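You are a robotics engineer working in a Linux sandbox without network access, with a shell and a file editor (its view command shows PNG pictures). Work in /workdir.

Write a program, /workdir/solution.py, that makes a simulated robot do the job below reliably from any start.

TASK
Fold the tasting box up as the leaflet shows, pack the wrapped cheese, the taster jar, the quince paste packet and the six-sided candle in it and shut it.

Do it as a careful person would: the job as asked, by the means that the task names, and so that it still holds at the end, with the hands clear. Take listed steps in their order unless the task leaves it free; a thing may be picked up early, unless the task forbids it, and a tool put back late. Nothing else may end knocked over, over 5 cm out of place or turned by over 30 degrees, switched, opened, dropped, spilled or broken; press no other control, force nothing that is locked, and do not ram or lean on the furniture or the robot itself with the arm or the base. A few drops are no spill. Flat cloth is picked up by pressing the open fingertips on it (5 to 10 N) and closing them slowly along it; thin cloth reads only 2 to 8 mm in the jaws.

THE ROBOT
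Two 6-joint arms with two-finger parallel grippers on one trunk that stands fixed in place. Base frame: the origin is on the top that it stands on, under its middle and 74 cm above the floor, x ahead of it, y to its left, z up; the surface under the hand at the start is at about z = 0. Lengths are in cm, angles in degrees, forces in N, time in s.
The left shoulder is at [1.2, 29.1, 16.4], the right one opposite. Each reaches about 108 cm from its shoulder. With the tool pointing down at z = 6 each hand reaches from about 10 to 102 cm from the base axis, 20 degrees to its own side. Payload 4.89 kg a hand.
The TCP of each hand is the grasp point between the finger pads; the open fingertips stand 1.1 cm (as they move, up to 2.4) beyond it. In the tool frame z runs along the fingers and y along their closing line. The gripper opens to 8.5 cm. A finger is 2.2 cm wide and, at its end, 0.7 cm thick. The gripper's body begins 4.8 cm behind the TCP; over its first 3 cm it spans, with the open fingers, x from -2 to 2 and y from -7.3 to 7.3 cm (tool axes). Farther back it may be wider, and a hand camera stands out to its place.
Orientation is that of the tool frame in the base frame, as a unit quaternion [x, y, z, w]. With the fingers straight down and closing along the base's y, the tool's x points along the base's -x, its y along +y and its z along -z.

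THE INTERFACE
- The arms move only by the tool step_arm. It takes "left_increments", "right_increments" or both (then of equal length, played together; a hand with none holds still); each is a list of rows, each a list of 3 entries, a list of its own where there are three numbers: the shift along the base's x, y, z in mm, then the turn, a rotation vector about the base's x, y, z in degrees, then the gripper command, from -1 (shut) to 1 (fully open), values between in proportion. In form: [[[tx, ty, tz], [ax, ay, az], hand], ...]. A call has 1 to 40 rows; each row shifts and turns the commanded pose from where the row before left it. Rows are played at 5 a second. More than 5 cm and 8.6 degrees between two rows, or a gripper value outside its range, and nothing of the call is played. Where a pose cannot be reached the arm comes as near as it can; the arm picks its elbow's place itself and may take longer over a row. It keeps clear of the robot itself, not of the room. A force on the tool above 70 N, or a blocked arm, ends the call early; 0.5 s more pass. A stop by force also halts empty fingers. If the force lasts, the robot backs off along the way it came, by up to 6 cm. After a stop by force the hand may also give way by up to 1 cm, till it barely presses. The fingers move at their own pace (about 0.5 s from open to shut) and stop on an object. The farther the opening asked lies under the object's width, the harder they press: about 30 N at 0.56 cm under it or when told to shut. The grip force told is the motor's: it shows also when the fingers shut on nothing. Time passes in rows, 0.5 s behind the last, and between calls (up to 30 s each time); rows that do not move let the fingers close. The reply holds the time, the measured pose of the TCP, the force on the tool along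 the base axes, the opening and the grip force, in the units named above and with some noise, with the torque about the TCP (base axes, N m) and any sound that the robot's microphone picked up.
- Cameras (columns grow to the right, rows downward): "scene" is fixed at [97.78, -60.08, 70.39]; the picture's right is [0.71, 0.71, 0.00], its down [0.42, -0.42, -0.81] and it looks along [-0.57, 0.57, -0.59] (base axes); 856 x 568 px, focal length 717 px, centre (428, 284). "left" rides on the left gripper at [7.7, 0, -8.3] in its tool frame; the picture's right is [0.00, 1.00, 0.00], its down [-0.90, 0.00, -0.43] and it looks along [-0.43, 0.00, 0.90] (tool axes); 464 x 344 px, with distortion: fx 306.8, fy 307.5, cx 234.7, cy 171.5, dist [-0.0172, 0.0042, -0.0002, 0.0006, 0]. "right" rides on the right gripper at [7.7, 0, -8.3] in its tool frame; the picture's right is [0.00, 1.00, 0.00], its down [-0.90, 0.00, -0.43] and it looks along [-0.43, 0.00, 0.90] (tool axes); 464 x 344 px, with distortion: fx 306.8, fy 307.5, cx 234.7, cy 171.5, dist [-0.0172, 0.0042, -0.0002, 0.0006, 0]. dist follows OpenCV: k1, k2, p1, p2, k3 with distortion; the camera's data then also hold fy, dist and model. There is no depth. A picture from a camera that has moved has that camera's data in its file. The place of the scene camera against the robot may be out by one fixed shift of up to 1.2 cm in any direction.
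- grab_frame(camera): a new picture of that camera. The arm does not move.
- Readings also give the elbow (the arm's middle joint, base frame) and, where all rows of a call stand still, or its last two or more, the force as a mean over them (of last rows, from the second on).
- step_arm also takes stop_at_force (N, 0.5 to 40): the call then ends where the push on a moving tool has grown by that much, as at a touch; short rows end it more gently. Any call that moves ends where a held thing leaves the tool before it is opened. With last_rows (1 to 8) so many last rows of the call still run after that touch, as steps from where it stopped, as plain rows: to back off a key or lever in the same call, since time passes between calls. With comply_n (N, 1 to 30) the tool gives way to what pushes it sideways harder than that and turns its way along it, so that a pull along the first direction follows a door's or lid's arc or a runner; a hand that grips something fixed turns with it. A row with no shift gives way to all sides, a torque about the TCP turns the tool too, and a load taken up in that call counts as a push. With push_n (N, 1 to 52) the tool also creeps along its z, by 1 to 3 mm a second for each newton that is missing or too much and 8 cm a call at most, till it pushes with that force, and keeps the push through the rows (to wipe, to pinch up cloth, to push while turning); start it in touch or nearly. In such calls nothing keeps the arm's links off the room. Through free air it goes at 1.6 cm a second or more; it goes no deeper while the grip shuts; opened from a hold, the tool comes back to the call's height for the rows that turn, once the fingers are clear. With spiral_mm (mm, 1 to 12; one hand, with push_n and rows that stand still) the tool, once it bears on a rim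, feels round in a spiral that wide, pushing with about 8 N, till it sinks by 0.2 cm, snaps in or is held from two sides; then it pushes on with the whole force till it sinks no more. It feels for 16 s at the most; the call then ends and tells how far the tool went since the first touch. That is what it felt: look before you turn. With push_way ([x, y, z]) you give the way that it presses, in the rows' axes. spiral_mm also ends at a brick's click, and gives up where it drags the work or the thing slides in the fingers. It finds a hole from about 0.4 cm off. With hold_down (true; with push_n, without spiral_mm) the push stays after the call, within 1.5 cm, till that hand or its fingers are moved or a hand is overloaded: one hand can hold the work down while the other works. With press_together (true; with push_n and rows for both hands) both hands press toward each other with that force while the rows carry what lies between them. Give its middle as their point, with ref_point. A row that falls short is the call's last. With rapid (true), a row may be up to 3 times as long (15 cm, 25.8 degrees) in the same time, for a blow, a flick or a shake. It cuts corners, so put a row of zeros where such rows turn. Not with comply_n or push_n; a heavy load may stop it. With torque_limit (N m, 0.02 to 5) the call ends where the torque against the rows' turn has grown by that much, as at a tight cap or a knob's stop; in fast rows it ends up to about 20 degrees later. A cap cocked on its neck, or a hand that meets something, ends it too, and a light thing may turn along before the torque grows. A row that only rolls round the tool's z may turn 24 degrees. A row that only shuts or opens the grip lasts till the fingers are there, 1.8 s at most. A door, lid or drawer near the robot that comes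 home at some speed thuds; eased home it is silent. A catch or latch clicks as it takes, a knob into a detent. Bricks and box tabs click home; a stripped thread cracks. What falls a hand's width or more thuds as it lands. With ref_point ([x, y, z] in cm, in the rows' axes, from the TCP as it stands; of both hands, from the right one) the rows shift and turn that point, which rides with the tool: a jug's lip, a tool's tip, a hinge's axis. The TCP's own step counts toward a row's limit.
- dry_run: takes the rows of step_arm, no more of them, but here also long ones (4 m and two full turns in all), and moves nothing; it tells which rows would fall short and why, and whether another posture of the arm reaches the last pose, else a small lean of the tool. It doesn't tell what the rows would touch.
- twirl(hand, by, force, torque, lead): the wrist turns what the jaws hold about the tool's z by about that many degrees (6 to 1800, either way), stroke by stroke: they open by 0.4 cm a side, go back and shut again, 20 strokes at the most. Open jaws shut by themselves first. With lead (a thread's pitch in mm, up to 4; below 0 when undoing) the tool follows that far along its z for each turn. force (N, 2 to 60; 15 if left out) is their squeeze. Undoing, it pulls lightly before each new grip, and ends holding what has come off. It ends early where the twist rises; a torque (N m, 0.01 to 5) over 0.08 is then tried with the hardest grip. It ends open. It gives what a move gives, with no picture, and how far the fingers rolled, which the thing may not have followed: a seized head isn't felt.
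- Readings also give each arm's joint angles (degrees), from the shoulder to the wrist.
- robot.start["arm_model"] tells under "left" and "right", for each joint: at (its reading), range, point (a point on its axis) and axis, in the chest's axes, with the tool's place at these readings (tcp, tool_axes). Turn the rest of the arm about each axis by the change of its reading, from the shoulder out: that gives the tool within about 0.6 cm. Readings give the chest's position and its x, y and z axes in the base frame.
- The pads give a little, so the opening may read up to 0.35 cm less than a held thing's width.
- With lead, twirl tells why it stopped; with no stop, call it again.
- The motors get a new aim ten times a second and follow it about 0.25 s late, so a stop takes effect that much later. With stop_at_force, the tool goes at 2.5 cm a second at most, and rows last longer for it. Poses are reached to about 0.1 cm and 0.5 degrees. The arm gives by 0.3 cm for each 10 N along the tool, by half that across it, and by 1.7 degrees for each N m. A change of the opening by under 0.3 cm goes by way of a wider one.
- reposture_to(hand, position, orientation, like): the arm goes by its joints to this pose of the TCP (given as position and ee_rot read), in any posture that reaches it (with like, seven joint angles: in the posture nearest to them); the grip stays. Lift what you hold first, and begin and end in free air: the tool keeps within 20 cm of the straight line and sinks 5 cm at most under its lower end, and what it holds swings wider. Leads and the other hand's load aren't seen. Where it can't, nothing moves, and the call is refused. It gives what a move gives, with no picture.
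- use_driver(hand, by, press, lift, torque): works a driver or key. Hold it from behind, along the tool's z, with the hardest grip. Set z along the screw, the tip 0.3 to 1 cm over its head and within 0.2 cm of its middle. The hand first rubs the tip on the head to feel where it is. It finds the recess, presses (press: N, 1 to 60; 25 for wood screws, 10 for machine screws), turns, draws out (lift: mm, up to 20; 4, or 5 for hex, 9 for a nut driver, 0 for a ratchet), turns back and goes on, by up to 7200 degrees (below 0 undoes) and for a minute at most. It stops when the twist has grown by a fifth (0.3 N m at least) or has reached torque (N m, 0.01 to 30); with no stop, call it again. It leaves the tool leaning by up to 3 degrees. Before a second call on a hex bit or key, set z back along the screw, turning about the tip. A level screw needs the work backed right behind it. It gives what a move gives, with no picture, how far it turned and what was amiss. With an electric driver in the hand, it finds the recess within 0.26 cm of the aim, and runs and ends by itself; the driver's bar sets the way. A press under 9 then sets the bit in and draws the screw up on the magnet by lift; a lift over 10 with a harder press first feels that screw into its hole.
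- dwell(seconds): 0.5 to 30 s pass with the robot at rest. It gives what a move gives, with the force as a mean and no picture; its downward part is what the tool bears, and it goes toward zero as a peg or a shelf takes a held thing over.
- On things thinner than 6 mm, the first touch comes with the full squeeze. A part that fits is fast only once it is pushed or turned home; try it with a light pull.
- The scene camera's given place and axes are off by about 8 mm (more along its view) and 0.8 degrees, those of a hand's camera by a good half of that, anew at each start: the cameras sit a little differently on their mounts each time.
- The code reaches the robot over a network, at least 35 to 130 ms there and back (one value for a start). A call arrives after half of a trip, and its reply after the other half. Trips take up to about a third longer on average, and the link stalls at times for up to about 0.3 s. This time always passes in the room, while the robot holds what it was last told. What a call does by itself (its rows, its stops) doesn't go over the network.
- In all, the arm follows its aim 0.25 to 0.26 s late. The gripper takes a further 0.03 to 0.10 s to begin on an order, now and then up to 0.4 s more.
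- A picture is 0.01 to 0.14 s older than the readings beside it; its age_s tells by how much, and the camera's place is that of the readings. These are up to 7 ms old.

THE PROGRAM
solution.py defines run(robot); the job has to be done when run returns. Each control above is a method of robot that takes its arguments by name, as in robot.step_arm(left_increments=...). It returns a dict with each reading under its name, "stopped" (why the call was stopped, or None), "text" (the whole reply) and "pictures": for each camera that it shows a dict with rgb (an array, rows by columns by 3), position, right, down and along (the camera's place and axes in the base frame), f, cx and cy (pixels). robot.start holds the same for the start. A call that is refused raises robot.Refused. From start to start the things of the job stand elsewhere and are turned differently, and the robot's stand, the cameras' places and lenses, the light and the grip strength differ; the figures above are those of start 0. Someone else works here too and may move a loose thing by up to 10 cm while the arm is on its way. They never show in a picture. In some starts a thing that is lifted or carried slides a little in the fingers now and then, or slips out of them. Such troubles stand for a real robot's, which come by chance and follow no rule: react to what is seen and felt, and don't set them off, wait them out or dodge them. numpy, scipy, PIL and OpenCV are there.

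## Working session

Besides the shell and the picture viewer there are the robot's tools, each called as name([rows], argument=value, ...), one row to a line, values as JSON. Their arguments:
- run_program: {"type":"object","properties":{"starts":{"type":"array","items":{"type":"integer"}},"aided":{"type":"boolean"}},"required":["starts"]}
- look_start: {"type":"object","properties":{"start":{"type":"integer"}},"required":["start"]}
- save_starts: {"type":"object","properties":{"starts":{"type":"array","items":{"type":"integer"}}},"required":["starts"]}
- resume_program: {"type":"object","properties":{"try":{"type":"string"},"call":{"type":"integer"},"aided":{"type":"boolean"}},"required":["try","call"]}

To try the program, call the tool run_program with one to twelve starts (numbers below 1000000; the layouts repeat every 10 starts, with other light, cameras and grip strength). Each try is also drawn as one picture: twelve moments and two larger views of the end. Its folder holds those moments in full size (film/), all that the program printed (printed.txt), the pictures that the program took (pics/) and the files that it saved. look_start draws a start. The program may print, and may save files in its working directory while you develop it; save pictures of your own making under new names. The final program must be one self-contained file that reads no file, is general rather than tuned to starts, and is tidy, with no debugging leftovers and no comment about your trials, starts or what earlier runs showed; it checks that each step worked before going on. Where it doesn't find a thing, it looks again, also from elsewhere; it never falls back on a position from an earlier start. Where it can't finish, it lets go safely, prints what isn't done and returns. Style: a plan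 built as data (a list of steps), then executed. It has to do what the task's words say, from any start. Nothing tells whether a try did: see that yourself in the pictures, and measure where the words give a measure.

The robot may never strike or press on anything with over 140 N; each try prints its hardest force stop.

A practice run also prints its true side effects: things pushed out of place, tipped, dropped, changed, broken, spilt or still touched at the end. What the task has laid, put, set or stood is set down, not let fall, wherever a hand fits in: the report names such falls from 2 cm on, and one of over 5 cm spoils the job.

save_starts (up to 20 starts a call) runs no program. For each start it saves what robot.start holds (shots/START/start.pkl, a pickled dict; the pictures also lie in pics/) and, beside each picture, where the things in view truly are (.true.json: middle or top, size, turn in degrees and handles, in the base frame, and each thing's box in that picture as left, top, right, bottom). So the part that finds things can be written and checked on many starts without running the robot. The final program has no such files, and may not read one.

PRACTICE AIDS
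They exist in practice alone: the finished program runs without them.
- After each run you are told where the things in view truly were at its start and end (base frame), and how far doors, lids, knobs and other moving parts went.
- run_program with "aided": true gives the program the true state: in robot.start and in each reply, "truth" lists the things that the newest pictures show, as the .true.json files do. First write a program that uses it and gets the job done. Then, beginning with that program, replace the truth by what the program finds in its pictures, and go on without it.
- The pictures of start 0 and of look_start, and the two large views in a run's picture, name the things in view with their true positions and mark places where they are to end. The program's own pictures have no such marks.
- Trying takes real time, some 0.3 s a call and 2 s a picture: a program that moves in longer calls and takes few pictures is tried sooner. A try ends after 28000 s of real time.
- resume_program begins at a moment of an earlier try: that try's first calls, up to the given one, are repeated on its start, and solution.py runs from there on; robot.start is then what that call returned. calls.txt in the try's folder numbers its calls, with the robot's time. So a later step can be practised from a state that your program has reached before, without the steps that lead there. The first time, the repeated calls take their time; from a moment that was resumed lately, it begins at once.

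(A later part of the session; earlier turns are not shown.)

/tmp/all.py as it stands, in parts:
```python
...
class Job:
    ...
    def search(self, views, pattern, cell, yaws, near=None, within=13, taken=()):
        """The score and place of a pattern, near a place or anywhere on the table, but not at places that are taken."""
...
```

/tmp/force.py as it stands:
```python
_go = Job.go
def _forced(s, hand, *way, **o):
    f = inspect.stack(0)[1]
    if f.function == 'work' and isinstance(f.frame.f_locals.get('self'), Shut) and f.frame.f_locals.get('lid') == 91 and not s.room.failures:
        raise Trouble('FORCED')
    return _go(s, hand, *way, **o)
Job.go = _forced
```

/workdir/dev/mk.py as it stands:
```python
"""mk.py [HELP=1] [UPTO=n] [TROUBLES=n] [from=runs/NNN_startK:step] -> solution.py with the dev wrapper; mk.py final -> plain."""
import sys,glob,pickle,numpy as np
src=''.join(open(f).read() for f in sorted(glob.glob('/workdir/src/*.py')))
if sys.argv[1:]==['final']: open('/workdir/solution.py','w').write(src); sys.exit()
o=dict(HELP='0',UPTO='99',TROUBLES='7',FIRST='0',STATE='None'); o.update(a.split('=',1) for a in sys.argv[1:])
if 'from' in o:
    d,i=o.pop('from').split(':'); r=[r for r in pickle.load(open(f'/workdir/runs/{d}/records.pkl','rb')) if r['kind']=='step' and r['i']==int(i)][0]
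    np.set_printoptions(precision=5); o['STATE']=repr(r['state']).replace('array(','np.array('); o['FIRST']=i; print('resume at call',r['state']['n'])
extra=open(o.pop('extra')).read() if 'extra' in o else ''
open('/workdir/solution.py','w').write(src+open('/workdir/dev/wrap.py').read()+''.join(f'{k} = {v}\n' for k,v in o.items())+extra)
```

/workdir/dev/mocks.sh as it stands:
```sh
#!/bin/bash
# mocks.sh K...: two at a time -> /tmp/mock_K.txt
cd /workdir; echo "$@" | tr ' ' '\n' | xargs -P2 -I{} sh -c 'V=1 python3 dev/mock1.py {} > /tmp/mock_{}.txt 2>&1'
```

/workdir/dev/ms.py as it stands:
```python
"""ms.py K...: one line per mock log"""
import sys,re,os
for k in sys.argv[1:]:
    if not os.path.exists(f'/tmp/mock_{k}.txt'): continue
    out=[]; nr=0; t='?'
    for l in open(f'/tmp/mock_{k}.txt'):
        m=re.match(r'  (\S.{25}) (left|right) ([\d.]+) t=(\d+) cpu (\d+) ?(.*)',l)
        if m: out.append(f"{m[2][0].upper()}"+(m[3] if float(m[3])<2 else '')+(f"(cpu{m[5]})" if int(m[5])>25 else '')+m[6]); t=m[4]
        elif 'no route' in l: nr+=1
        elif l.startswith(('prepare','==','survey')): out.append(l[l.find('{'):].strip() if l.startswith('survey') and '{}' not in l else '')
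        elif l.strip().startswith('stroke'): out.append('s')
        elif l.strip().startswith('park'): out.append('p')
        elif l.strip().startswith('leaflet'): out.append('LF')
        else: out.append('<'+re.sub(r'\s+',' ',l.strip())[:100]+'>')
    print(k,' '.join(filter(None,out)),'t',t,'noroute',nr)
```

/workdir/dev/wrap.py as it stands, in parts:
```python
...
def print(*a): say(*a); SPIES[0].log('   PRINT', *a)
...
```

```bash
cd /workdir && python3 dev/mk.py TROUBLES=10 extra=/tmp/force.py && python3 -c "import ast;ast.parse(open('solution.py').read())" && (NT=0 nohup bash dev/mocks.sh 3 4 6 7 10 11 12 13 14 15 16 17 18 19 20 21 25 28 29 30 31 35 38 39 41 48 > /dev/null 2>&1 &) ; sleep 1; echo started
```

```text
started
```

run_program(starts=[108,109,101,104], aided=true)

```text
start 108: the program ran to its end; ended at 1299 s after 653 calls; force stops 0; side effects: none; picture: runs/060_start108/film.png
truly, at the start (base frame, cm): tasting box middle [11.6, 24.3, 0.2], turned -179.0 degrees; wrapped cheese middle [0.9, 61.5, 1.4], turned 66.0 degrees; tasting box inside top [11.6, 24.2, 0.3], turned -179.0 degrees; taster jar middle [32.3, 39.2, 1.6], turned -58.0 degrees; quince paste packet middle [20.7, 59.7, 1.2], turned 12.0 degrees; six-sided candle middle [2.9, -24.9, 1.3], turned 41.0 degrees; leaflet middle [39.9, 3.7, 13.3], turned -87.0 degrees; tasting box left lid wing middle [22.8, 0.1, 0.2], turned to 0.0 degrees (shut 90.0, open 0.0); tasting box left back ear middle [23.6, 12.3, 0.2], turned to 0.0 degrees (shut 90.0, open 0.0)
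truly, at the end (base frame, cm): tasting box wall top middle [43.9, -33.9, 5.5], turned to 80.1 degrees (shut 90.0, open 0.0); tasting box front wall middle [43.6, -34.1, 2.8], turned to 89.6 degrees (shut 90.0, open 0.0); tasting box inner wall middle [44.2, -33.7, 3.0], turned to 99.0 degrees (shut 90.0, open 0.0); tasting box lid flap middle [44.6, -33.4, 2.6], turned to 85.5 degrees (shut 90.0, open 0.0); tasting box lid middle [52.3, -28.3, 5.1], turned to 94.3 degrees (shut 90.0, open 0.0); tasting box right side middle [56.8, -36.3, 2.8], turned to 89.8 degrees (shut 90.0, open 0.0); tasting box left side middle [46.6, -21.1, 2.8], turned to 90.3 degrees (shut 90.0, open 0.0); leaflet middle [40.0, 3.8, 13.3], turned -87.0 degrees
truly, parts that move: tasting box left lid wing turns from 90 (shut) to 0 (open) degrees: 0 at the start, 0 to 167.2 on the way, 93.5 at the end; tasting box left back ear turns from 90 (shut) to 0 (open) degrees: 0 at the start, -78.9 to 169.8 on the way, 89.5 at the end; tasting box right side turns from 90 (shut) to 0 (open) degrees: 0 at the start, 0 to 161.2 on the way, 89.8 at the end; tasting box right front ear turns from 90 (shut) to 0 (open) degrees: -0 at the start, -78.9 to 151.2 on the way, 89.6 at the end; tasting box front wall turns from 90 (shut) to 0 (open) degrees: -0 at the start, -0 to 90.6 on the way, 89.6 at the end; tasting box wall top turns from 90 (shut) to 0 (open) degrees: -0 at the start, -0 to 97.8 on the way, 80.1 at the end; tasting box right back ear turns from 90 (shut) to 0 (open) degrees: 0 at the start, -78.8 to 169.4 on the way, 92.1 at the end; tasting box inner wall turns from 90 (shut) to 0 (open) degrees: -0 at the start, -0 to 110.5 on the way, 99 at the end
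pack the quince paste: the quince paste is not in the fingers
shut the box: there is no way for the arms
left 0 clock 1298.9

start 109: the program ran to its end; ended at 1153 s after 603 calls; force stops 0; side effects: none; picture: runs/060_start109/film.png
truly, at the start (base frame, cm): tasting box middle [48.8, -20.9, 0.2], turned -8.0 degrees; wrapped cheese middle [61.1, -45.7, 1.4], turned 150.0 degrees; tasting box inside top [48.9, -20.7, 0.3], turned -8.0 degrees; taster jar middle [45.6, -47.3, 1.6], turned 123.0 degrees; quince paste packet middle [27.1, -37.2, 1.2], turned 101.0 degrees; six-sided candle middle [38.6, 24.0, 1.3], turned -139.0 degrees; tasting box back wall middle [50.5, -8.7, 0.2], turned to -0.0 degrees (shut 90.0, open 0.0); tasting box left back ear middle [38.8, -7.2, 0.2], turned to 0.0 degrees (shut 90.0, open 0.0); tasting box lid middle [52.1, 3.0, 0.2], turned to 0.0 degrees (shut 90.0, open 0.0); tasting box left lid wing middle [41.4, 4.8, 0.2], turned to 0.0 degrees (shut 90.0, open 0.0); tasting box left side middle [37.1, -19.3, 0.2], turned to 0.0 degrees (shut 90.0, open 0.0); tasting box right back ear middle [62.2, -10.3, 0.2], turned to 0.0 degrees (shut 90.0, open 0.0); tasting box right lid wing middle [62.8, 1.9, 0.2], turned to 0.0 degrees (shut 90.0, open 0.0); tasting box right side middle [60.5, -22.5, 0.2], turned to 0.0 degrees (shut 90.0, open 0.0); tasting box inner wall middle [46.4, -39.0, 0.2], turned to -0.0 degrees (shut 90.0, open 0.0); tasting box lid flap middle [53.6, 14.2, 0.2], turned to 0.0 degrees (shut 90.0, open 0.0)
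truly, at the end (base frame, cm): tasting box lid middle [53.8, -29.8, 5.3], turned to 93.3 degrees (shut 90.0, open 0.0); tasting box wall top middle [49.7, -20.6, 5.5], turned to 80.5 degrees (shut 90.0, open 0.0); tasting box lid flap middle [50.1, -21.3, 2.9], turned to 86.5 degrees (shut 90.0, open 0.0); tasting box inner wall middle [49.9, -20.9, 3.0], turned to 98.7 degrees (shut 90.0, open 0.0); tasting box front wall middle [49.6, -20.3, 2.8], turned to 89.5 degrees (shut 90.0, open 0.0); tasting box left lid wing middle [61.6, -26.0, 3.2], turned to 92.1 degrees (shut 90.0, open 0.0); tasting box right side middle [45.1, -32.8, 2.8], turned to 90.0 degrees (shut 90.0, open 0.0); tasting box left side middle [61.9, -25.4, 2.8], turned to 90.0 degrees (shut 90.0, open 0.0); tasting box back wall middle [57.4, -38.1, 2.8], turned to 87.7 degrees (shut 90.0, open 0.0); leaflet middle [17.8, 1.3, 13.3], turned 89.0 degrees
truly, parts that move: tasting box back wall turns from 90 (shut) to 0 (open) degrees: -0 at the start, -2.4 to 90.5 on the way, 87.7 at the end; tasting box left back ear turns from 90 (shut) to 0 (open) degrees: 0 at the start, -78 to 168.8 on the way, 89.5 at the end; tasting box lid turns from 90 (shut) to 0 (open) degrees: 0 at the start, -2.7 to 93.3 on the way, 93.3 at the end; tasting box left lid wing turns from 90 (shut) to 0 (open) degrees: 0 at the start, 0 to 166.6 on the way, 92.1 at the end; tasting box left side turns from 90 (shut) to 0 (open) degrees: 0 at the start, 0 to 160.9 on the way, 90 at the end; tasting box right back ear turns from 90 (shut) to 0 (open) degrees: 0 at the start, -78.9 to 168.3 on the way, 91.3 at the end; tasting box right lid wing turns from 90 (shut) to 0 (open) degrees: 0 at the start, 0 to 167.4 on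 the way, 92.6 at the end; tasting box right side turns from 90 (shut) to 0 (open) degrees: 0 at the start, 0 to 161.4 on the way, 90 at the end
shut the box: FORCED
left 0 clock 1153.3

start 101: the program ran to its end; ended at 1241 s after 653 calls; force stops 0; side effects: none; picture: runs/060_start101/film.png
truly, at the start (base frame, cm): tasting box middle [52.5, -8.8, 0.2], turned 4.0 degrees; wrapped cheese middle [42.9, -44.1, 1.4], turned -136.0 degrees; tasting box inside top [52.5, -8.7, 0.3], turned 4.0 degrees; taster jar middle [34.4, -40.1, 1.6], turned -14.0 degrees; quince paste packet middle [45.2, -35.8, 1.2], turned 4.0 degrees; six-sided candle middle [39.9, 36.2, 1.3], turned 111.0 degrees; tasting box left front ear middle [41.6, -21.9, 0.2], turned to -0.0 degrees (shut 90.0, open 0.0); leaflet middle [16.5, -2.3, 13.3], turned 89.0 degrees; tasting box back wall middle [51.6, 3.5, 0.2], turned to -0.0 degrees (shut 90.0, open 0.0); tasting box right back ear middle [63.4, 4.2, 0.2], turned to 0.0 degrees (shut 90.0, open 0.0); tasting box lid middle [50.8, 15.2, 0.2], turned to 0.0 degrees (shut 90.0, open 0.0); tasting box right lid wing middle [61.5, 16.3, 0.2], turned to 0.0 degrees (shut 90.0, open 0.0); tasting box left side middle [40.7, -9.7, 0.2], turned to 0.0 degrees (shut 90.0, open 0.0); tasting box right side middle [64.3, -8.0, 0.2], turned to -0.0 degrees (shut 90.0, open 0.0); tasting box left back ear middle [39.8, 2.5, 0.2], turned to 0.0 degrees (shut 90.0, open 0.0); tasting box left lid wing middle [40.0, 14.8, 0.2], turned to 0.0 degrees (shut 90.0, open 0.0)
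truly, at the end (base frame, cm): tasting box middle [49.5, 16.8, 0.2], turned -16.0 degrees; tasting box lid middle [49.7, 17.5, 5.3], turned to 93.3 degrees (shut 90.0, open 0.0); tasting box wall top middle [46.9, 7.8, 5.5], turned to 81.0 degrees (shut 90.0, open 0.0); tasting box lid flap middle [47.1, 8.6, 2.9], turned to 86.5 degrees (shut 90.0, open 0.0); tasting box inner wall middle [47.0, 8.2, 2.9], turned to 98.1 degrees (shut 90.0, open 0.0); tasting box front wall middle [46.8, 7.5, 2.8], turned to 89.5 degrees (shut 90.0, open 0.0); tasting box right lid wing middle [57.9, 14.7, 3.2], turned to 92.0 degrees (shut 90.0, open 0.0); tasting box left lid wing middle [41.3, 19.6, 3.2], turned to 92.6 degrees (shut 90.0, open 0.0); tasting box right side middle [58.3, 14.2, 2.8], turned to 90.1 degrees (shut 90.0, open 0.0); tasting box left side middle [40.8, 19.3, 2.8], turned to 91.3 degrees (shut 90.0, open 0.0); tasting box back wall middle [52.2, 26.1, 2.8], turned to 87.7 degrees (shut 90.0, open 0.0); tasting box right back ear middle [58.1, 24.0, 2.8], turned to 89.5 degrees (shut 90.0, open 0.0); leaflet middle [16.5, -2.3, 13.3], turned 89.0 degrees
truly, parts that move: tasting box left front ear turns from 90 (shut) to 0 (open) degrees: -0 at the start, -78.7 to 152.8 on the way, 89.6 at the end; tasting box back wall turns from 90 (shut) to 0 (open) degrees: -0 at the start, -0.3 to 90.5 on the way, 87.7 at the end; tasting box right back ear turns from 90 (shut) to 0 (open) degrees: 0 at the start, -78.8 to 168.9 on the way, 89.5 at the end; tasting box lid turns from 90 (shut) to 0 (open) degrees: 0 at the start, -3.9 to 93.3 on the way, 93.3 at the end; tasting box right lid wing turns from 90 (shut) to 0 (open) degrees: 0 at the start, 0 to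 167.3 on the way, 92 at the end; tasting box left side turns from 90 (shut) to 0 (open) degrees: 0 at the start, 0 to 161.1 on the way, 91.3 at the end; tasting box right side turns from 90 (shut) to 0 (open) degrees: -0 at the start, -0 to 161.4 on the way, 90.1 at the end; tasting box left back ear turns from 90 (shut) to 0 (open) degrees: 0 at the start, -78.6 to 167.7 on the way, 89.6 at the end
shut the box: FORCED
left 0 clock 1241.0

start 104: the program ran to its end; ended at 1284 s after 646 calls; force stops 0; side effects: none; picture: runs/060_start104/film.png
truly, at the start (base frame, cm): tasting box middle [21.7, 0.8, 0.2], turned 25.0 degrees; wrapped cheese middle [28.5, -25.4, 1.4], turned -63.0 degrees; tasting box inside top [21.6, 1.0, 0.3], turned 25.0 degrees; taster jar middle [16.9, -22.3, 1.6], turned -96.0 degrees; six-sided candle middle [29.9, 50.5, 1.3], turned 105.0 degrees; tasting box right side middle [32.3, 5.9, 0.2], turned to 0.0 degrees (shut 90.0, open 0.0); tasting box right back ear middle [27.1, 17.0, 0.2], turned to 0.0 degrees (shut 90.0, open 0.0); tasting box inner wall middle [29.5, -15.7, 0.2], turned to -0.0 degrees (shut 90.0, open 0.0)
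truly, at the end (base frame, cm): tasting box lid middle [27.4, -5.6, 5.1], turned to 94.3 degrees (shut 90.0, open 0.0); tasting box wall top middle [19.2, -11.4, 5.5], turned to 81.4 degrees (shut 90.0, open 0.0); tasting box inner wall middle [19.5, -11.2, 2.9], turned to 97.8 degrees (shut 90.0, open 0.0); tasting box lid flap middle [19.9, -10.9, 2.6], turned to 85.5 degrees (shut 90.0, open 0.0); tasting box front wall middle [18.9, -11.6, 2.8], turned to 89.5 degrees (shut 90.0, open 0.0); tasting box left side middle [21.7, 1.4, 2.8], turned to 91.2 degrees (shut 90.0, open 0.0); tasting box right lid wing middle [32.0, -12.7, 3.0], turned to 97.3 degrees (shut 90.0, open 0.0); tasting box right side middle [32.1, -13.6, 2.8], turned to 89.6 degrees (shut 90.0, open 0.0); tasting box back wall middle [34.9, -0.5, 2.8], turned to 87.8 degrees (shut 90.0, open 0.0)
truly, parts that move: tasting box right side turns from 90 (shut) to 0 (open) degrees: 0 at the start, 0 to 161.4 on the way, 89.6 at the end; tasting box right back ear turns from 90 (shut) to 0 (open) degrees: 0 at the start, -78.9 to 168.3 on the way, 89.5 at the end; tasting box inner wall turns from 90 (shut) to 0 (open) degrees: -0 at the start, -0 to 109.5 on the way, 97.8 at the end; tasting box left side turns from 90 (shut) to 0 (open) degrees: 0 at the start, 0 to 160.9 on the way, 91.2 at the end; tasting box left back ear turns from 90 (shut) to 0 (open) degrees: 0 at the start, -78 to 169.6 on the way, 90.6 at the end; tasting box back wall turns from 90 (shut) to 0 (open) degrees: -0 at the start, -2 to 90.5 on the way, 87.8 at the end; tasting box left front ear turns from 90 (shut) to 0 (open) degrees: -0 at the start, -78 to 154.1 on the way, 89.6 at the end; tasting box front wall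 turns from 90 (shut) to 0 (open) degrees: -0 at the start, -0 to 90.5 on the way, 89.5 at the end
fold up the right wing: it did not stay
shut the box: FORCED
left 0 clock 1283.8
```

```bash
cd /workdir; python3 dev/ms.py 3 4 6 7 10 11 12 13 14 15 16 17 18 19 20 21 25 28 29 30 31 35 38 39 41 48; cat dev/lg.sh; bash dev/lg.sh 060_start108 17 | cut -c1-210 | head -70
```

```text
3 R p s L R p s R R s R L s L L L p s L L L L L L s L{'room right': -0.2} s L <left 0 calls 381> t 1072 noroute 4
4 L s R R R1.7 R s R L p s L L L L L L L p L L L s L <left 0 calls 347> t 948 noroute 1
6 L s R R R L L L p p s L L L L L L L R R L s L <left 0 calls 339> t 919 noroute 1
7 R p s L R s R L R L L s L L L L L p L L p L L s L <left 0 calls 357> t 951 noroute 4
10 s L s R s R R R s R L L L1.5 L R1.7 L L p L p L L L s L <left 0 calls 365> t 1008 noroute 0
11 s s L1.6 R s R s R R R L s L L1.7 s L s R L p L LF p L R L s R(cpu56) s R1.0 LF <left 0 calls 418> t 1133 noroute 3
12 L L s R R R R L p s L L R L L L L L R L s L <left 0 calls 332> t 902 noroute 9
13 L s L R p s R R s p R L s L L L s L L L L L p L L s L <left 0 calls 375> t 1019 noroute 4
14 L s R R R L L{'arms': 0.1} L s L L R R L R L p R R L s L <left 0 calls 327> t 902 noroute 6
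15 R s L R R R R1.6 s R L s L R L R L L p L p L s R(cpu45) s R1.8 <left 0 calls 358> t 955 noroute 2
16 L s L R R L L L p s L L L L L L L p L L L s L <left 0 calls 341> t 943 noroute 1
17 R s R R R R s R L L L L s R L R L{'arms': -1.0} R R L s L <left 0 calls 332> t 901 noroute 7
18 <HIGH> LF s s L L s L L L L R R R L L R L L R p L R s L LF <left 0 calls 361> t 1010 noroute 7
19 R L R s R R s R s R p s L L R L R R R L p L s R(cpu52) s R1.7 <left 0 calls 368> t 988 noroute 2
20 {'room left': -0.5} R L R s R R s R s R L s R s L s R R p R L p R p R s R(cpu28) s R1.6 <left 0 calls 393> t 1053 noroute 1
21 p s s R s L R R R R s R L s L s L s L L L L L L L s L <left 0 calls 378> t 1021 noroute 2
25 R1.8 L R s L L s L s R R R s L R R R R p R p R s R(cpu36) s R1.2 <left 0 calls 368> t 1015 noroute 1
28 <HIGH> LF p p s s s R L s L L L L R R R L L R p L L L L R s R LF <left 0 calls 386> t 1064 noroute 6
29 {'room right': -0.3} s s s s L1.5 R1.9 s R R R s R s L s L s L L s R L p R <HIGH> LF p <pack the jar: no hand can pack the jar> <TROUBLE Stop()> <left 5 calls 354> t 913 noroute 6
30 {'room left': -1.3} R L R s L s L s R s R s L L R L s L p R R R R s R(cpu30) s R1.2 <left 0 calls 374> t 1018 noroute 1
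31 s L R s R R R p s R L L L L L L <HIGH> LF p L <HIGH> LF p L LF p L L s L L LF <left 0 calls 403> t 1101 noroute 2
35 R s L R R R R0.6 p s R L s L R L R L L p L L s R(cpu37) s R1.8 <left 0 calls 359> t 957 noroute 3
38 <HIGH> LF s s s s L L s L L L L R R R R R R p R L p R L LF s R(cpu28) s R LF <left 0 calls 408> t 1159 noroute 7
39 R L1.9 R s R R p R s R s L L R L R L L p L L s R(cpu41) s R <left 0 calls 357> t 949 noroute 2
41 R L1.6 s R p p p s L s L s L s R R R s L R R R R R p R LF R(cpu36) s R LF <left 0 calls 416> t 1097 noroute 1
48 LF p s s L1.7 L s L L L L R R R L R R p R L p R L R s L1.8 LF <left 0 calls 381> t 1044 noroute 3
#!/bin/bash
# lg.sh RUN fromstep [tostep]: log without the travel lines
awk -v a="$2" -v b="${3:-$2}" '/^== /{s=$2} (s>=a && s<=b)' /workdir/runs/$1/log.txt | sed 's/STOP stopped in row \([0-9]*\).*as much as was asked.*/TOUCH\1/; s/ base 0 cpu.*//; s/-0\([,)]\)/0\1/g' | sed -E "s/ (cheese|jar|quince paste|candle)=\([^)]*\)/${TH:+&}/g" | grep -v -E "${X:-^[0-9]+ [0-9]+s travel.*\| *$}" | cut -c1-${W:-190}
== 17 shut the box at call 570
572 1125s travel<bring L7 tip(-9.25,0.14,17.41) w2.39 F(-1,0,0) | bw=36  
   SEE#90 True err (-0.03,0.07,-0.02) wt:90/80 iw:90/99 base 2 cpu 0.1
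577 1128s drag<stroke L6 tip(-9.27,0.01,3.36) w2.39 F(0,-1,0) |   
578 1130s drag<stroke L5 tip(-9.16,-0.02,3.35) w0.26 F(-1,-1,0) | ls=90 at=(44.2,1.4,168.6)  
579 1139s drag<stroke L39 tip(-9.11,0.00,3.38) w0.26 F(0,0,0) | bw=34 lid=28 at=(51.9,-28.4,-56.5)  
580 1140s drag<stroke L3 tip(-9.11,0.01,3.39) w2.38 F(0,0,0) |   
581 1142s back_off<let_go L5 tip(-9.11,0.03,10.40) w2.38 F(0,0,0) |   
582 1143s travel<let_go L5 tip(-9.16,-0.01,20.36) w2.38 F(0,1,1) | at=(51.9,-28.4,-56.4)  
   SEE#91 True err (0.02,0.02,-0.18) wt:90/80 iw:90/99 bw:43/34 flap:40/44 base 2 cpu 0.2
   CHOICE left (-1, 30) 2.8 cpu 3
586 1150s travel<bring R28 tip(0.01,-15.92,12.92) w0.00 F(0,0,0) | at=(51.9,-28.4,-56.5)  
587 1156s travel<bring L26 tip(0.73,22.05,15.12) w0.01 F(0,-1,0) | at=(51.9,-28.4,-56.4)  
   SEE#92 False err (0.02,0.02,-0.18) wt:90/80 iw:90/99 bw:43/34 flap:40/44 base 2 cpu 1.6
591 1162s travel<bring L17 tip(-9.11,10.04,31.03) w8.52 F(1,1,0) | bw=36 lid=29  
   SEE#93 True err (0.02,-0.11,-0.13) wt:90/80 iw:90/99 base -0 cpu 0.3
   PRINT shut the box: there is no way for the arms
   RETREAT
593 1163s retreat<retreat R3 tip(0.01,-15.94,12.93) w0.00 F(0,0,0) | at=(51.9,-28.4,-56.5)  
594 1165s back_off<retreat R4 tip(2.44,-20.14,16.39) w0.00 F(-1,0,0) |   
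   SEE#94 True err (0.04,-0.12,0.08) wt:90/80 iw:90/99 lw:98/94
   SEE#95 True err (0.01,-0.09,0.14) wt:90/80 iw:90/99 lw:100/94
   SEE#96 True err (-0.00,-0.09,0.14) wt:90/80 iw:90/99 lw:99/94
   SEE#97 True err (0.01,-0.11,0.13) wt:90/80 iw:90/99 lw:98/94
606 1196s travel<bring R36 tip(9.19,8.84,31.02) w8.48 F(0,0,0) | at=(51.9,-28.4,-56.6)  
   SEE#98 True err (-0.04,-0.09,0.20) wt:90/80 iw:90/99 lw:98/94
   CHOICE left (-1, 30) 2.8 cpu 0
608 1205s travel<bring R40 tip(1.97,-19.21,14.80) w0.00 F(0,0,1) | at=(51.9,-28.4,-56.5)  
610 1216s travel<bring L30 tip(0.72,21.90,9.08) w0.00 F(-1,0,0) | at=(51.9,-28.4,-56.4)  
   SEE#99 True err (0.10,-0.45,0.23) wt:90/80 iw:90/99 base 1 cpu 0.2
614 1217s _forced<start R2 tip(0.48,-16.14,13.02) w0.00 F(1,-1,0) |   
615 1218s _forced<work L2 tip(1.00,21.87,7.04) w0.00 F(0,0,1) |   
616 1220s _forced<work L4 tip(0.34,19.81,7.63) w8.50 F(0,-1,0) | bw=41  
617 1224s _forced<work L20 tip(0.42,6.48,6.56) w8.50 F(0,1,1) | bw=90 lid=67 at=(51.8,-28.5,-56.4)  
618 1228s work lF(-2,5,0) R18 tip(0.33,-7.46,9.44) w0.00 F(1,-4,2) | bw=86 lid=74 flap=122 lbe=89 at=(51.8,-28.5,-56.2)  
619 1230s work<<module> L5 tip(0.44,6.47,6.39) w8.50 F(-2,4,3) R5 tip(0.31,-7.65,8.46) w0.00 F(1,-5,1) | lid=76 flap=123 at=(51.8,-28.6,-56.1)  
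620 1231s work<<module> L5 tip(0.37,6.33,6.23) w8.56 F(2,3,3) R5 tip(0.30,-7.94,7.43) w0.00 F(-1,-3,0) | lid=79 flap=122 lbe=90 at=(51.8,-28.5,-56.4)  
621 1233s work<<module> L4 tip(0.39,6.22,6.14) w8.56 F(-1,3,4) R4 tip(0.29,-8.19,6.89) w0.00 F(-1,-3,-2) | bw=87 lid=80 flap=118 at=(51.8,-28.6,-56.3)  
622 1234s work<<module> L3 tip(0.40,6.14,6.13) w8.56 F(2,3,6) R3 tip(0.32,-8.41,6.64) w0.00 F(0,-2,-2) | bw=88 lid=81 flap=114  
623 1236s work R6 tip(0.28,-15.92,13.07) w0.00 F(0,-1,1) | lid=82 flap=94  
624 1237s _forced<work L4 tip(0.45,5.93,5.59) w8.52 F(0,0,1) | lid=86 flap=92 at=(51.8,-28.6,-56.2)  
625 1238s _forced<work L4 tip(0.37,5.87,5.35) w8.52 F(0,1,0) | lid=90 flap=90  
626 1240s _forced<work L4 tip(0.36,5.88,5.14) w8.52 F(-1,0,1) | lid=93 flap=87 at=(51.7,-28.7,-56.3)  
627 1241s _forced<work L4 tip(0.36,5.84,5.11) w8.52 F(0,0,2) | lid=94 flap=86  
628 1243s _forced<work L8 tip(0.35,7.93,11.04) w8.52 F(0,0,0) |   
   SEE#100 True err (0.02,-0.14,-0.47) wt:90/80 iw:90/99
634 1250s travel<bring L12 tip(-8.86,11.32,31.05) w8.52 F(-1,-1,-1) | at=(51.7,-28.7,-56.0)  
   SEE#101 True err (-0.03,-0.07,-0.17) wt:90/80 iw:90/99 lid:114/94
   LEAFLET True (48.3,58.3,274.0)
642 1267s drag<move_leaflet L6 tip(-72.06,49.31,23.82) w8.52 F(1,0,0) |   
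643 1269s drag<move_leaflet L5 tip(-72.38,48.74,22.69) w0.33 F(0,1,0) | leaflet=(48.3,58.5,13.3,-87.0)  
644 1278s drag<move_leaflet L40 tip(-56.62,34.26,32.60) w0.30 F(0,0,-3) | leaflet=(45.2,37.4,23.1,-86.0)tilt1  
645 1286s drag<move_leaflet L40 tip(-34.91,14.28,32.64) w0.30 F(0,1,-2) | leaflet=(40.8,8.2,23.2,-87.0)  
646 1290s drag<move_leaflet L18 tip(-31.71,11.28,22.72) w0.30 F(0,0,-2) | leaflet=(40.0,3.8,13.3,-87.0)  
647 1292s drag<move_leaflet L3 tip(-31.38,11.84,23.81) w8.53 F(0,0,0) |   
648 1294s back_off<move_leaflet L5 tip(-31.34,11.88,30.73) w8.53 F(0,0,-1) |   
   LEAFLET True (39.8,3.8,273.0)
LEFT 0
   PRINT left 0 clock 1298.9
```

```bash
cd /workdir && bash dev/lg.sh 060_start104 9 | cut -c1-200 | tail -42; bash dev/lg.sh 060_start104 17 | cut -c1-200 | tail -28; grep -h "SEE#\|THING#" runs/060_*/log.txt | awk '{print}' | python3 -c "
import sys,re
for l in sys.stdin:
    m=re.search(r'err \(([^)]*)\)',l); e=[abs(float(x)) for x in m[1].split(',')]
    if 'False' in l or max(e[:2])>(.3 if 'SEE' in l else .5): print(l.strip()[:150])
"
```

```text
   SEE#50 True err (-0.11,0.08,-0.13) iw:90/98 base 5 cpu 0.2
342 623s _forced<work L8 tip(15.01,25.11,0.71) w0.02 F(1,0,0) rF(-3,0,47) |   
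343 625s touch<feel_table L6 tip(15.03,25.08,-0.34) w0.02 F(1,0,0) rF(-2,0,46) |   
344 626s _forced<feel_table L4 tip(15.01,25.10,0.03) w0.02 F(1,0,1) rF(-2,0,46) |   
345 628s _forced<skim L6 tip(14.36,25.08,-0.02) w0.02 F(0,0,1) rF(-2,0,46) |   
346 630s _forced<bear_on L9 tip(14.33,25.07,0.14) w0.02 F(12,-1,0) rF(-3,-1,46) | rw=2  
347 632s _forced<bear_on L5 tip(14.32,25.08,0.19) w0.02 F(15,0,0) rF(-2,-1,47) | rw=3  
348 635s _forced<work L10 tip(13.82,25.10,2.05) w0.02 F(14,3,1) rF(-2,1,46) | rw=28 at=(31.0,-11.1,4.4)  
349 636s _forced<work L3 tip(14.88,25.00,0.86) w0.02 F(1,0,0) rF(-2,0,47) | rw=8  
350 638s _forced<skim L8 tip(14.32,25.08,0.04) w0.02 F(0,0,0) rF(-2,-1,46) |   
351 640s _forced<work L8 tip(14.27,25.06,0.20) w0.02 F(13,0,1) rF(-2,-1,47) | rw=10  
352 649s _forced<work L40 tip(6.35,25.09,1.21) w0.02 F(1,0,2) rF(-2,0,47) | rw=165  
353 650s _forced<work L1 tip(6.35,25.09,1.21) w0.02 F(1,1,3) rF(-2,-1,46) |   
354 651s _forced<work L4 tip(6.32,25.08,1.11) w0.02 F(2,0,4) rF(-2,0,47) | rw=167  
355 655s _forced<work L16 tip(14.07,25.07,7.98) w0.02 F(1,-1,0) rF(-2,0,46) | rw=94  
356 656s travel<let_go L5 tip(14.16,25.03,18.04) w0.02 F(0,0,0) rF(-2,-1,46) | at=(31.1,-11.1,4.4)  
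357 658s back_off<let_go R5 tip(-3.71,20.97,5.18) w0.01 F(0,0,0) | bw=4 lid=-1 at=(31.0,-11.2,4.4) tilt=0  
   SEE#51 True err (-0.09,0.10,0.05) wt:90/81 rw:64/94 base -0 cpu 0.2
   SEE#52 True err (-0.10,0.13,0.05) wt:90/81 rw:64/94 base -0 cpu 0.2
   SEE#53 True err (-0.10,0.11,0.02) wt:90/81 iw:90/98 rw:64/94 base -0 cpu 0.2
368 688s travel<bring R40 tip(10.62,32.42,31.12) w8.52 F(0,0,0) | at=(31.1,-11.2,4.5)  
   SEE#54 True err (-0.11,0.11,0.02) wt:90/81 iw:90/98 rw:64/94 base -0 cpu 0.3
370 697s travel<bring R35 tip(8.94,10.55,31.00) w8.52 F(-1,1,0) | at=(31.0,-11.2,4.4)  
   SEE#55 True err (-0.10,0.09,0.07) wt:90/81 iw:90/98 rw:64/94 base -0 cpu 0.4
   PRINT fold up the right wing: it did not stay
   CHOICE left -1 4.0 cpu 0
   SEE#56 True err (-0.15,0.15,-0.01) wt:90/81 rw:62/94 base -0 cpu 0.2
377 708s _forced<hold_down R4 tip(-3.69,21.26,1.75) w0.00 F(1,0,0) |   
378 710s touch<hold_down R13 tip(-3.68,21.20,0.61) w0.00 F(1,0,2) | lid=0 tilt=4 TOUCH8
379 712s press<hold_down R6 tip(-3.67,21.17,0.57) w0.00 F(-2,0,48) | bw=2 lw=1 tilt=3  
   SEE#57 True err (-0.13,0.10,-0.02) iw:90/98 rw:61/94 base 2 cpu 0.2
383 715s _forced<work L8 tip(14.92,25.26,0.80) w0.00 F(0,-1,0) rF(-1,0,49) |   
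384 717s touch<feel_table L6 tip(14.98,25.18,-0.33) w0.00 F(0,0,0) rF(-1,0,48) |   
385 718s _forced<feel_table L4 tip(14.98,25.17,0.03) w0.00 F(0,0,-1) rF(-2,0,48) |   
386 720s _forced<skim L6 tip(14.36,25.15,0.07) w0.00 F(0,0,0) rF(-1,0,47) |   
387 722s _forced<work L8 tip(13.92,25.04,0.07) w0.00 F(0,0,0) rF(-2,0,48) |   
388 731s _forced<work L40 tip(6.27,25.15,1.24) w0.00 F(1,0,3) rF(-1,0,48) | rw=165  
389 732s _forced<work L1 tip(6.27,25.15,1.24) w0.00 F(0,0,3) rF(-1,1,49) |   
390 733s _forced<work L4 tip(6.23,25.15,1.08) w0.00 F(1,0,4) rF(-2,1,49) | rw=168  
391 737s _forced<work L16 tip(14.09,25.15,8.15) w0.00 F(0,0,-1) rF(-1,0,48) | rw=98  
393 740s back_off<let_go R5 tip(-3.75,21.13,5.48) w0.00 F(0,-1,0) | bw=3 lid=-2 at=(31.0,-11.3,4.3) tilt=0  
   SEE#58 True err (-0.13,0.17,0.17) wt:90/81 base -0 cpu 0.2
602 1151s travel<bring L11 tip(-8.99,24.17,30.85) w8.53 F(0,0,0) | at=(26.9,-6.0,-55.1)  
   SEE#94 True err (-0.12,-0.04,-0.10) wt:90/81 iw:90/98 bw:-10/87 rw:91/98 flap:55/90 lid:2/89
   SEE#95 True err (-0.14,-0.05,-0.21) wt:90/81 iw:90/98 bw:-9/87 rw:91/98 flap:55/90 lid:-4/89
607 1176s travel<bring R39 tip(-9.06,24.07,30.89) w8.51 F(-1,-1,0) | at=(26.9,-6.0,-55.2)  
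   SEE#96 True err (-0.14,-0.07,-0.12) wt:90/81 iw:90/98 bw:-7/87 rw:91/98 flap:55/90 lid:-4/89 base 1 cpu 3.1
609 1186s travel<bring R35 tip(9.11,11.65,31.11) w8.51 F(0,0,0) | at=(26.9,-6.0,-55.1)  
   SEE#97 True err (-0.17,-0.09,-0.21) wt:90/81 iw:90/98 bw:-7/87 rw:91/98 flap:55/90 lid:-6/89 base 1 cpu 3.3
   CHOICE left (125, 180) 3.8 cpu 0
   SEE#98 True err (-0.19,-0.07,-0.25) wt:90/81 iw:90/98 bw:-9/87 rw:91/98 flap:55/90 lid:-7/89 base 1 cpu 1.0
616 1207s _forced<start R6 tip(0.01,-11.48,2.52) w0.00 F(0,0,0) |   
617 1216s _forced<work L40 tip(-0.02,3.53,20.89) w0.00 F(-1,0,0) |   
618 1219s _forced<work L15 tip(-0.02,-4.43,14.26) w0.00 F(0,0,1) |   
619 1224s _forced<work L20 tip(0.10,28.20,18.28) w0.00 F(0,-1,0) |   
620 1225s _forced<work R4 tip(-0.01,-13.57,8.53) w0.00 F(0,1,0) |   
   SEE#99 True err (-0.14,-0.06,-0.07) wt:90/81 iw:90/98 bw:-11/87 rw:90/98 flap:56/90 lid:-8/89
   SEE#100 True err (-0.15,-0.05,-0.09) wt:90/81 iw:90/98 bw:-10/87 rw:90/98 flap:56/90 lid:-9/89
   SEE#101 True err (-0.14,-0.05,-0.17) wt:90/81 iw:90/98 bw:-11/87 rw:90/98 flap:56/90 lid:-7/89
631 1252s travel<bring R14 tip(-9.00,23.98,31.08) w8.51 F(1,-1,0) | at=(26.9,-6.0,-55.2)  
   SEE#102 True err (-0.13,-0.07,-0.13) wt:90/81 iw:90/98 bw:-8/87 rw:90/98 flap:56/90 lid:-8/89
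633 1261s travel<bring R35 tip(8.94,11.52,30.94) w8.51 F(0,0,0) | at=(26.9,-6.0,-55.1)  
   SEE#103 True err (-0.18,-0.08,-0.08) wt:90/81 iw:90/98 rw:90/98 flap:59/90
   SEE#104 True err (-0.21,0.00,-0.23) wt:90/81 iw:90/98 rw:90/98 flap:72/90 base -0 cpu 0.2
640 1276s _forced<finish R3 tip(-0.11,-3.36,8.85) w0.00 F(-1,0,0) |   
641 1281s touch<finish R18 tip(-0.08,-3.34,5.84) w0.00 F(0,1,1) | bw=88 lid=94 flap=86 rw=97 TOUCH18
642 1282s back_off<let_go R5 tip(-0.09,-3.39,12.82) w0.00 F(-1,0,0) |   
   SEE#105 True err (-0.23,-0.06,-0.40) wt:90/81 iw:90/98 rw:90/97 flap:71/86
LEFT 0
   PRINT left 0 clock 1283.8
THING#78 quince paste False err (0.10,0.10,-1.00)
THING#80 quince paste False err (0.10,0.10,-4.00)
THING#1 candle True err (-0.10,-0.70,6.00)
THING#1 candle True err (0.70,0.00,7.00)
THING#2 cheese True err (0.90,-0.80,-6.00)
THING#3 quince paste True err (0.40,-1.40,0.00)
SEE#60 False err (-0.10,0.03,0.21) wt:90/80 iw:90/99 base 2 cpu 0.8
THING#72 quince paste True err (0.70,0.20,-3.00)
THING#73 quince paste True err (0.70,0.20,-3.00)
SEE#92 False err (0.02,0.02,-0.18) wt:90/80 iw:90/99 bw:43/34 flap:40/44 base 2 cpu 1.6
SEE#99 True err (0.10,-0.45,0.23) wt:90/80 iw:90/99 base 1 cpu 0.2
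THING#2 cheese True err (-0.70,0.30,0.00)
```

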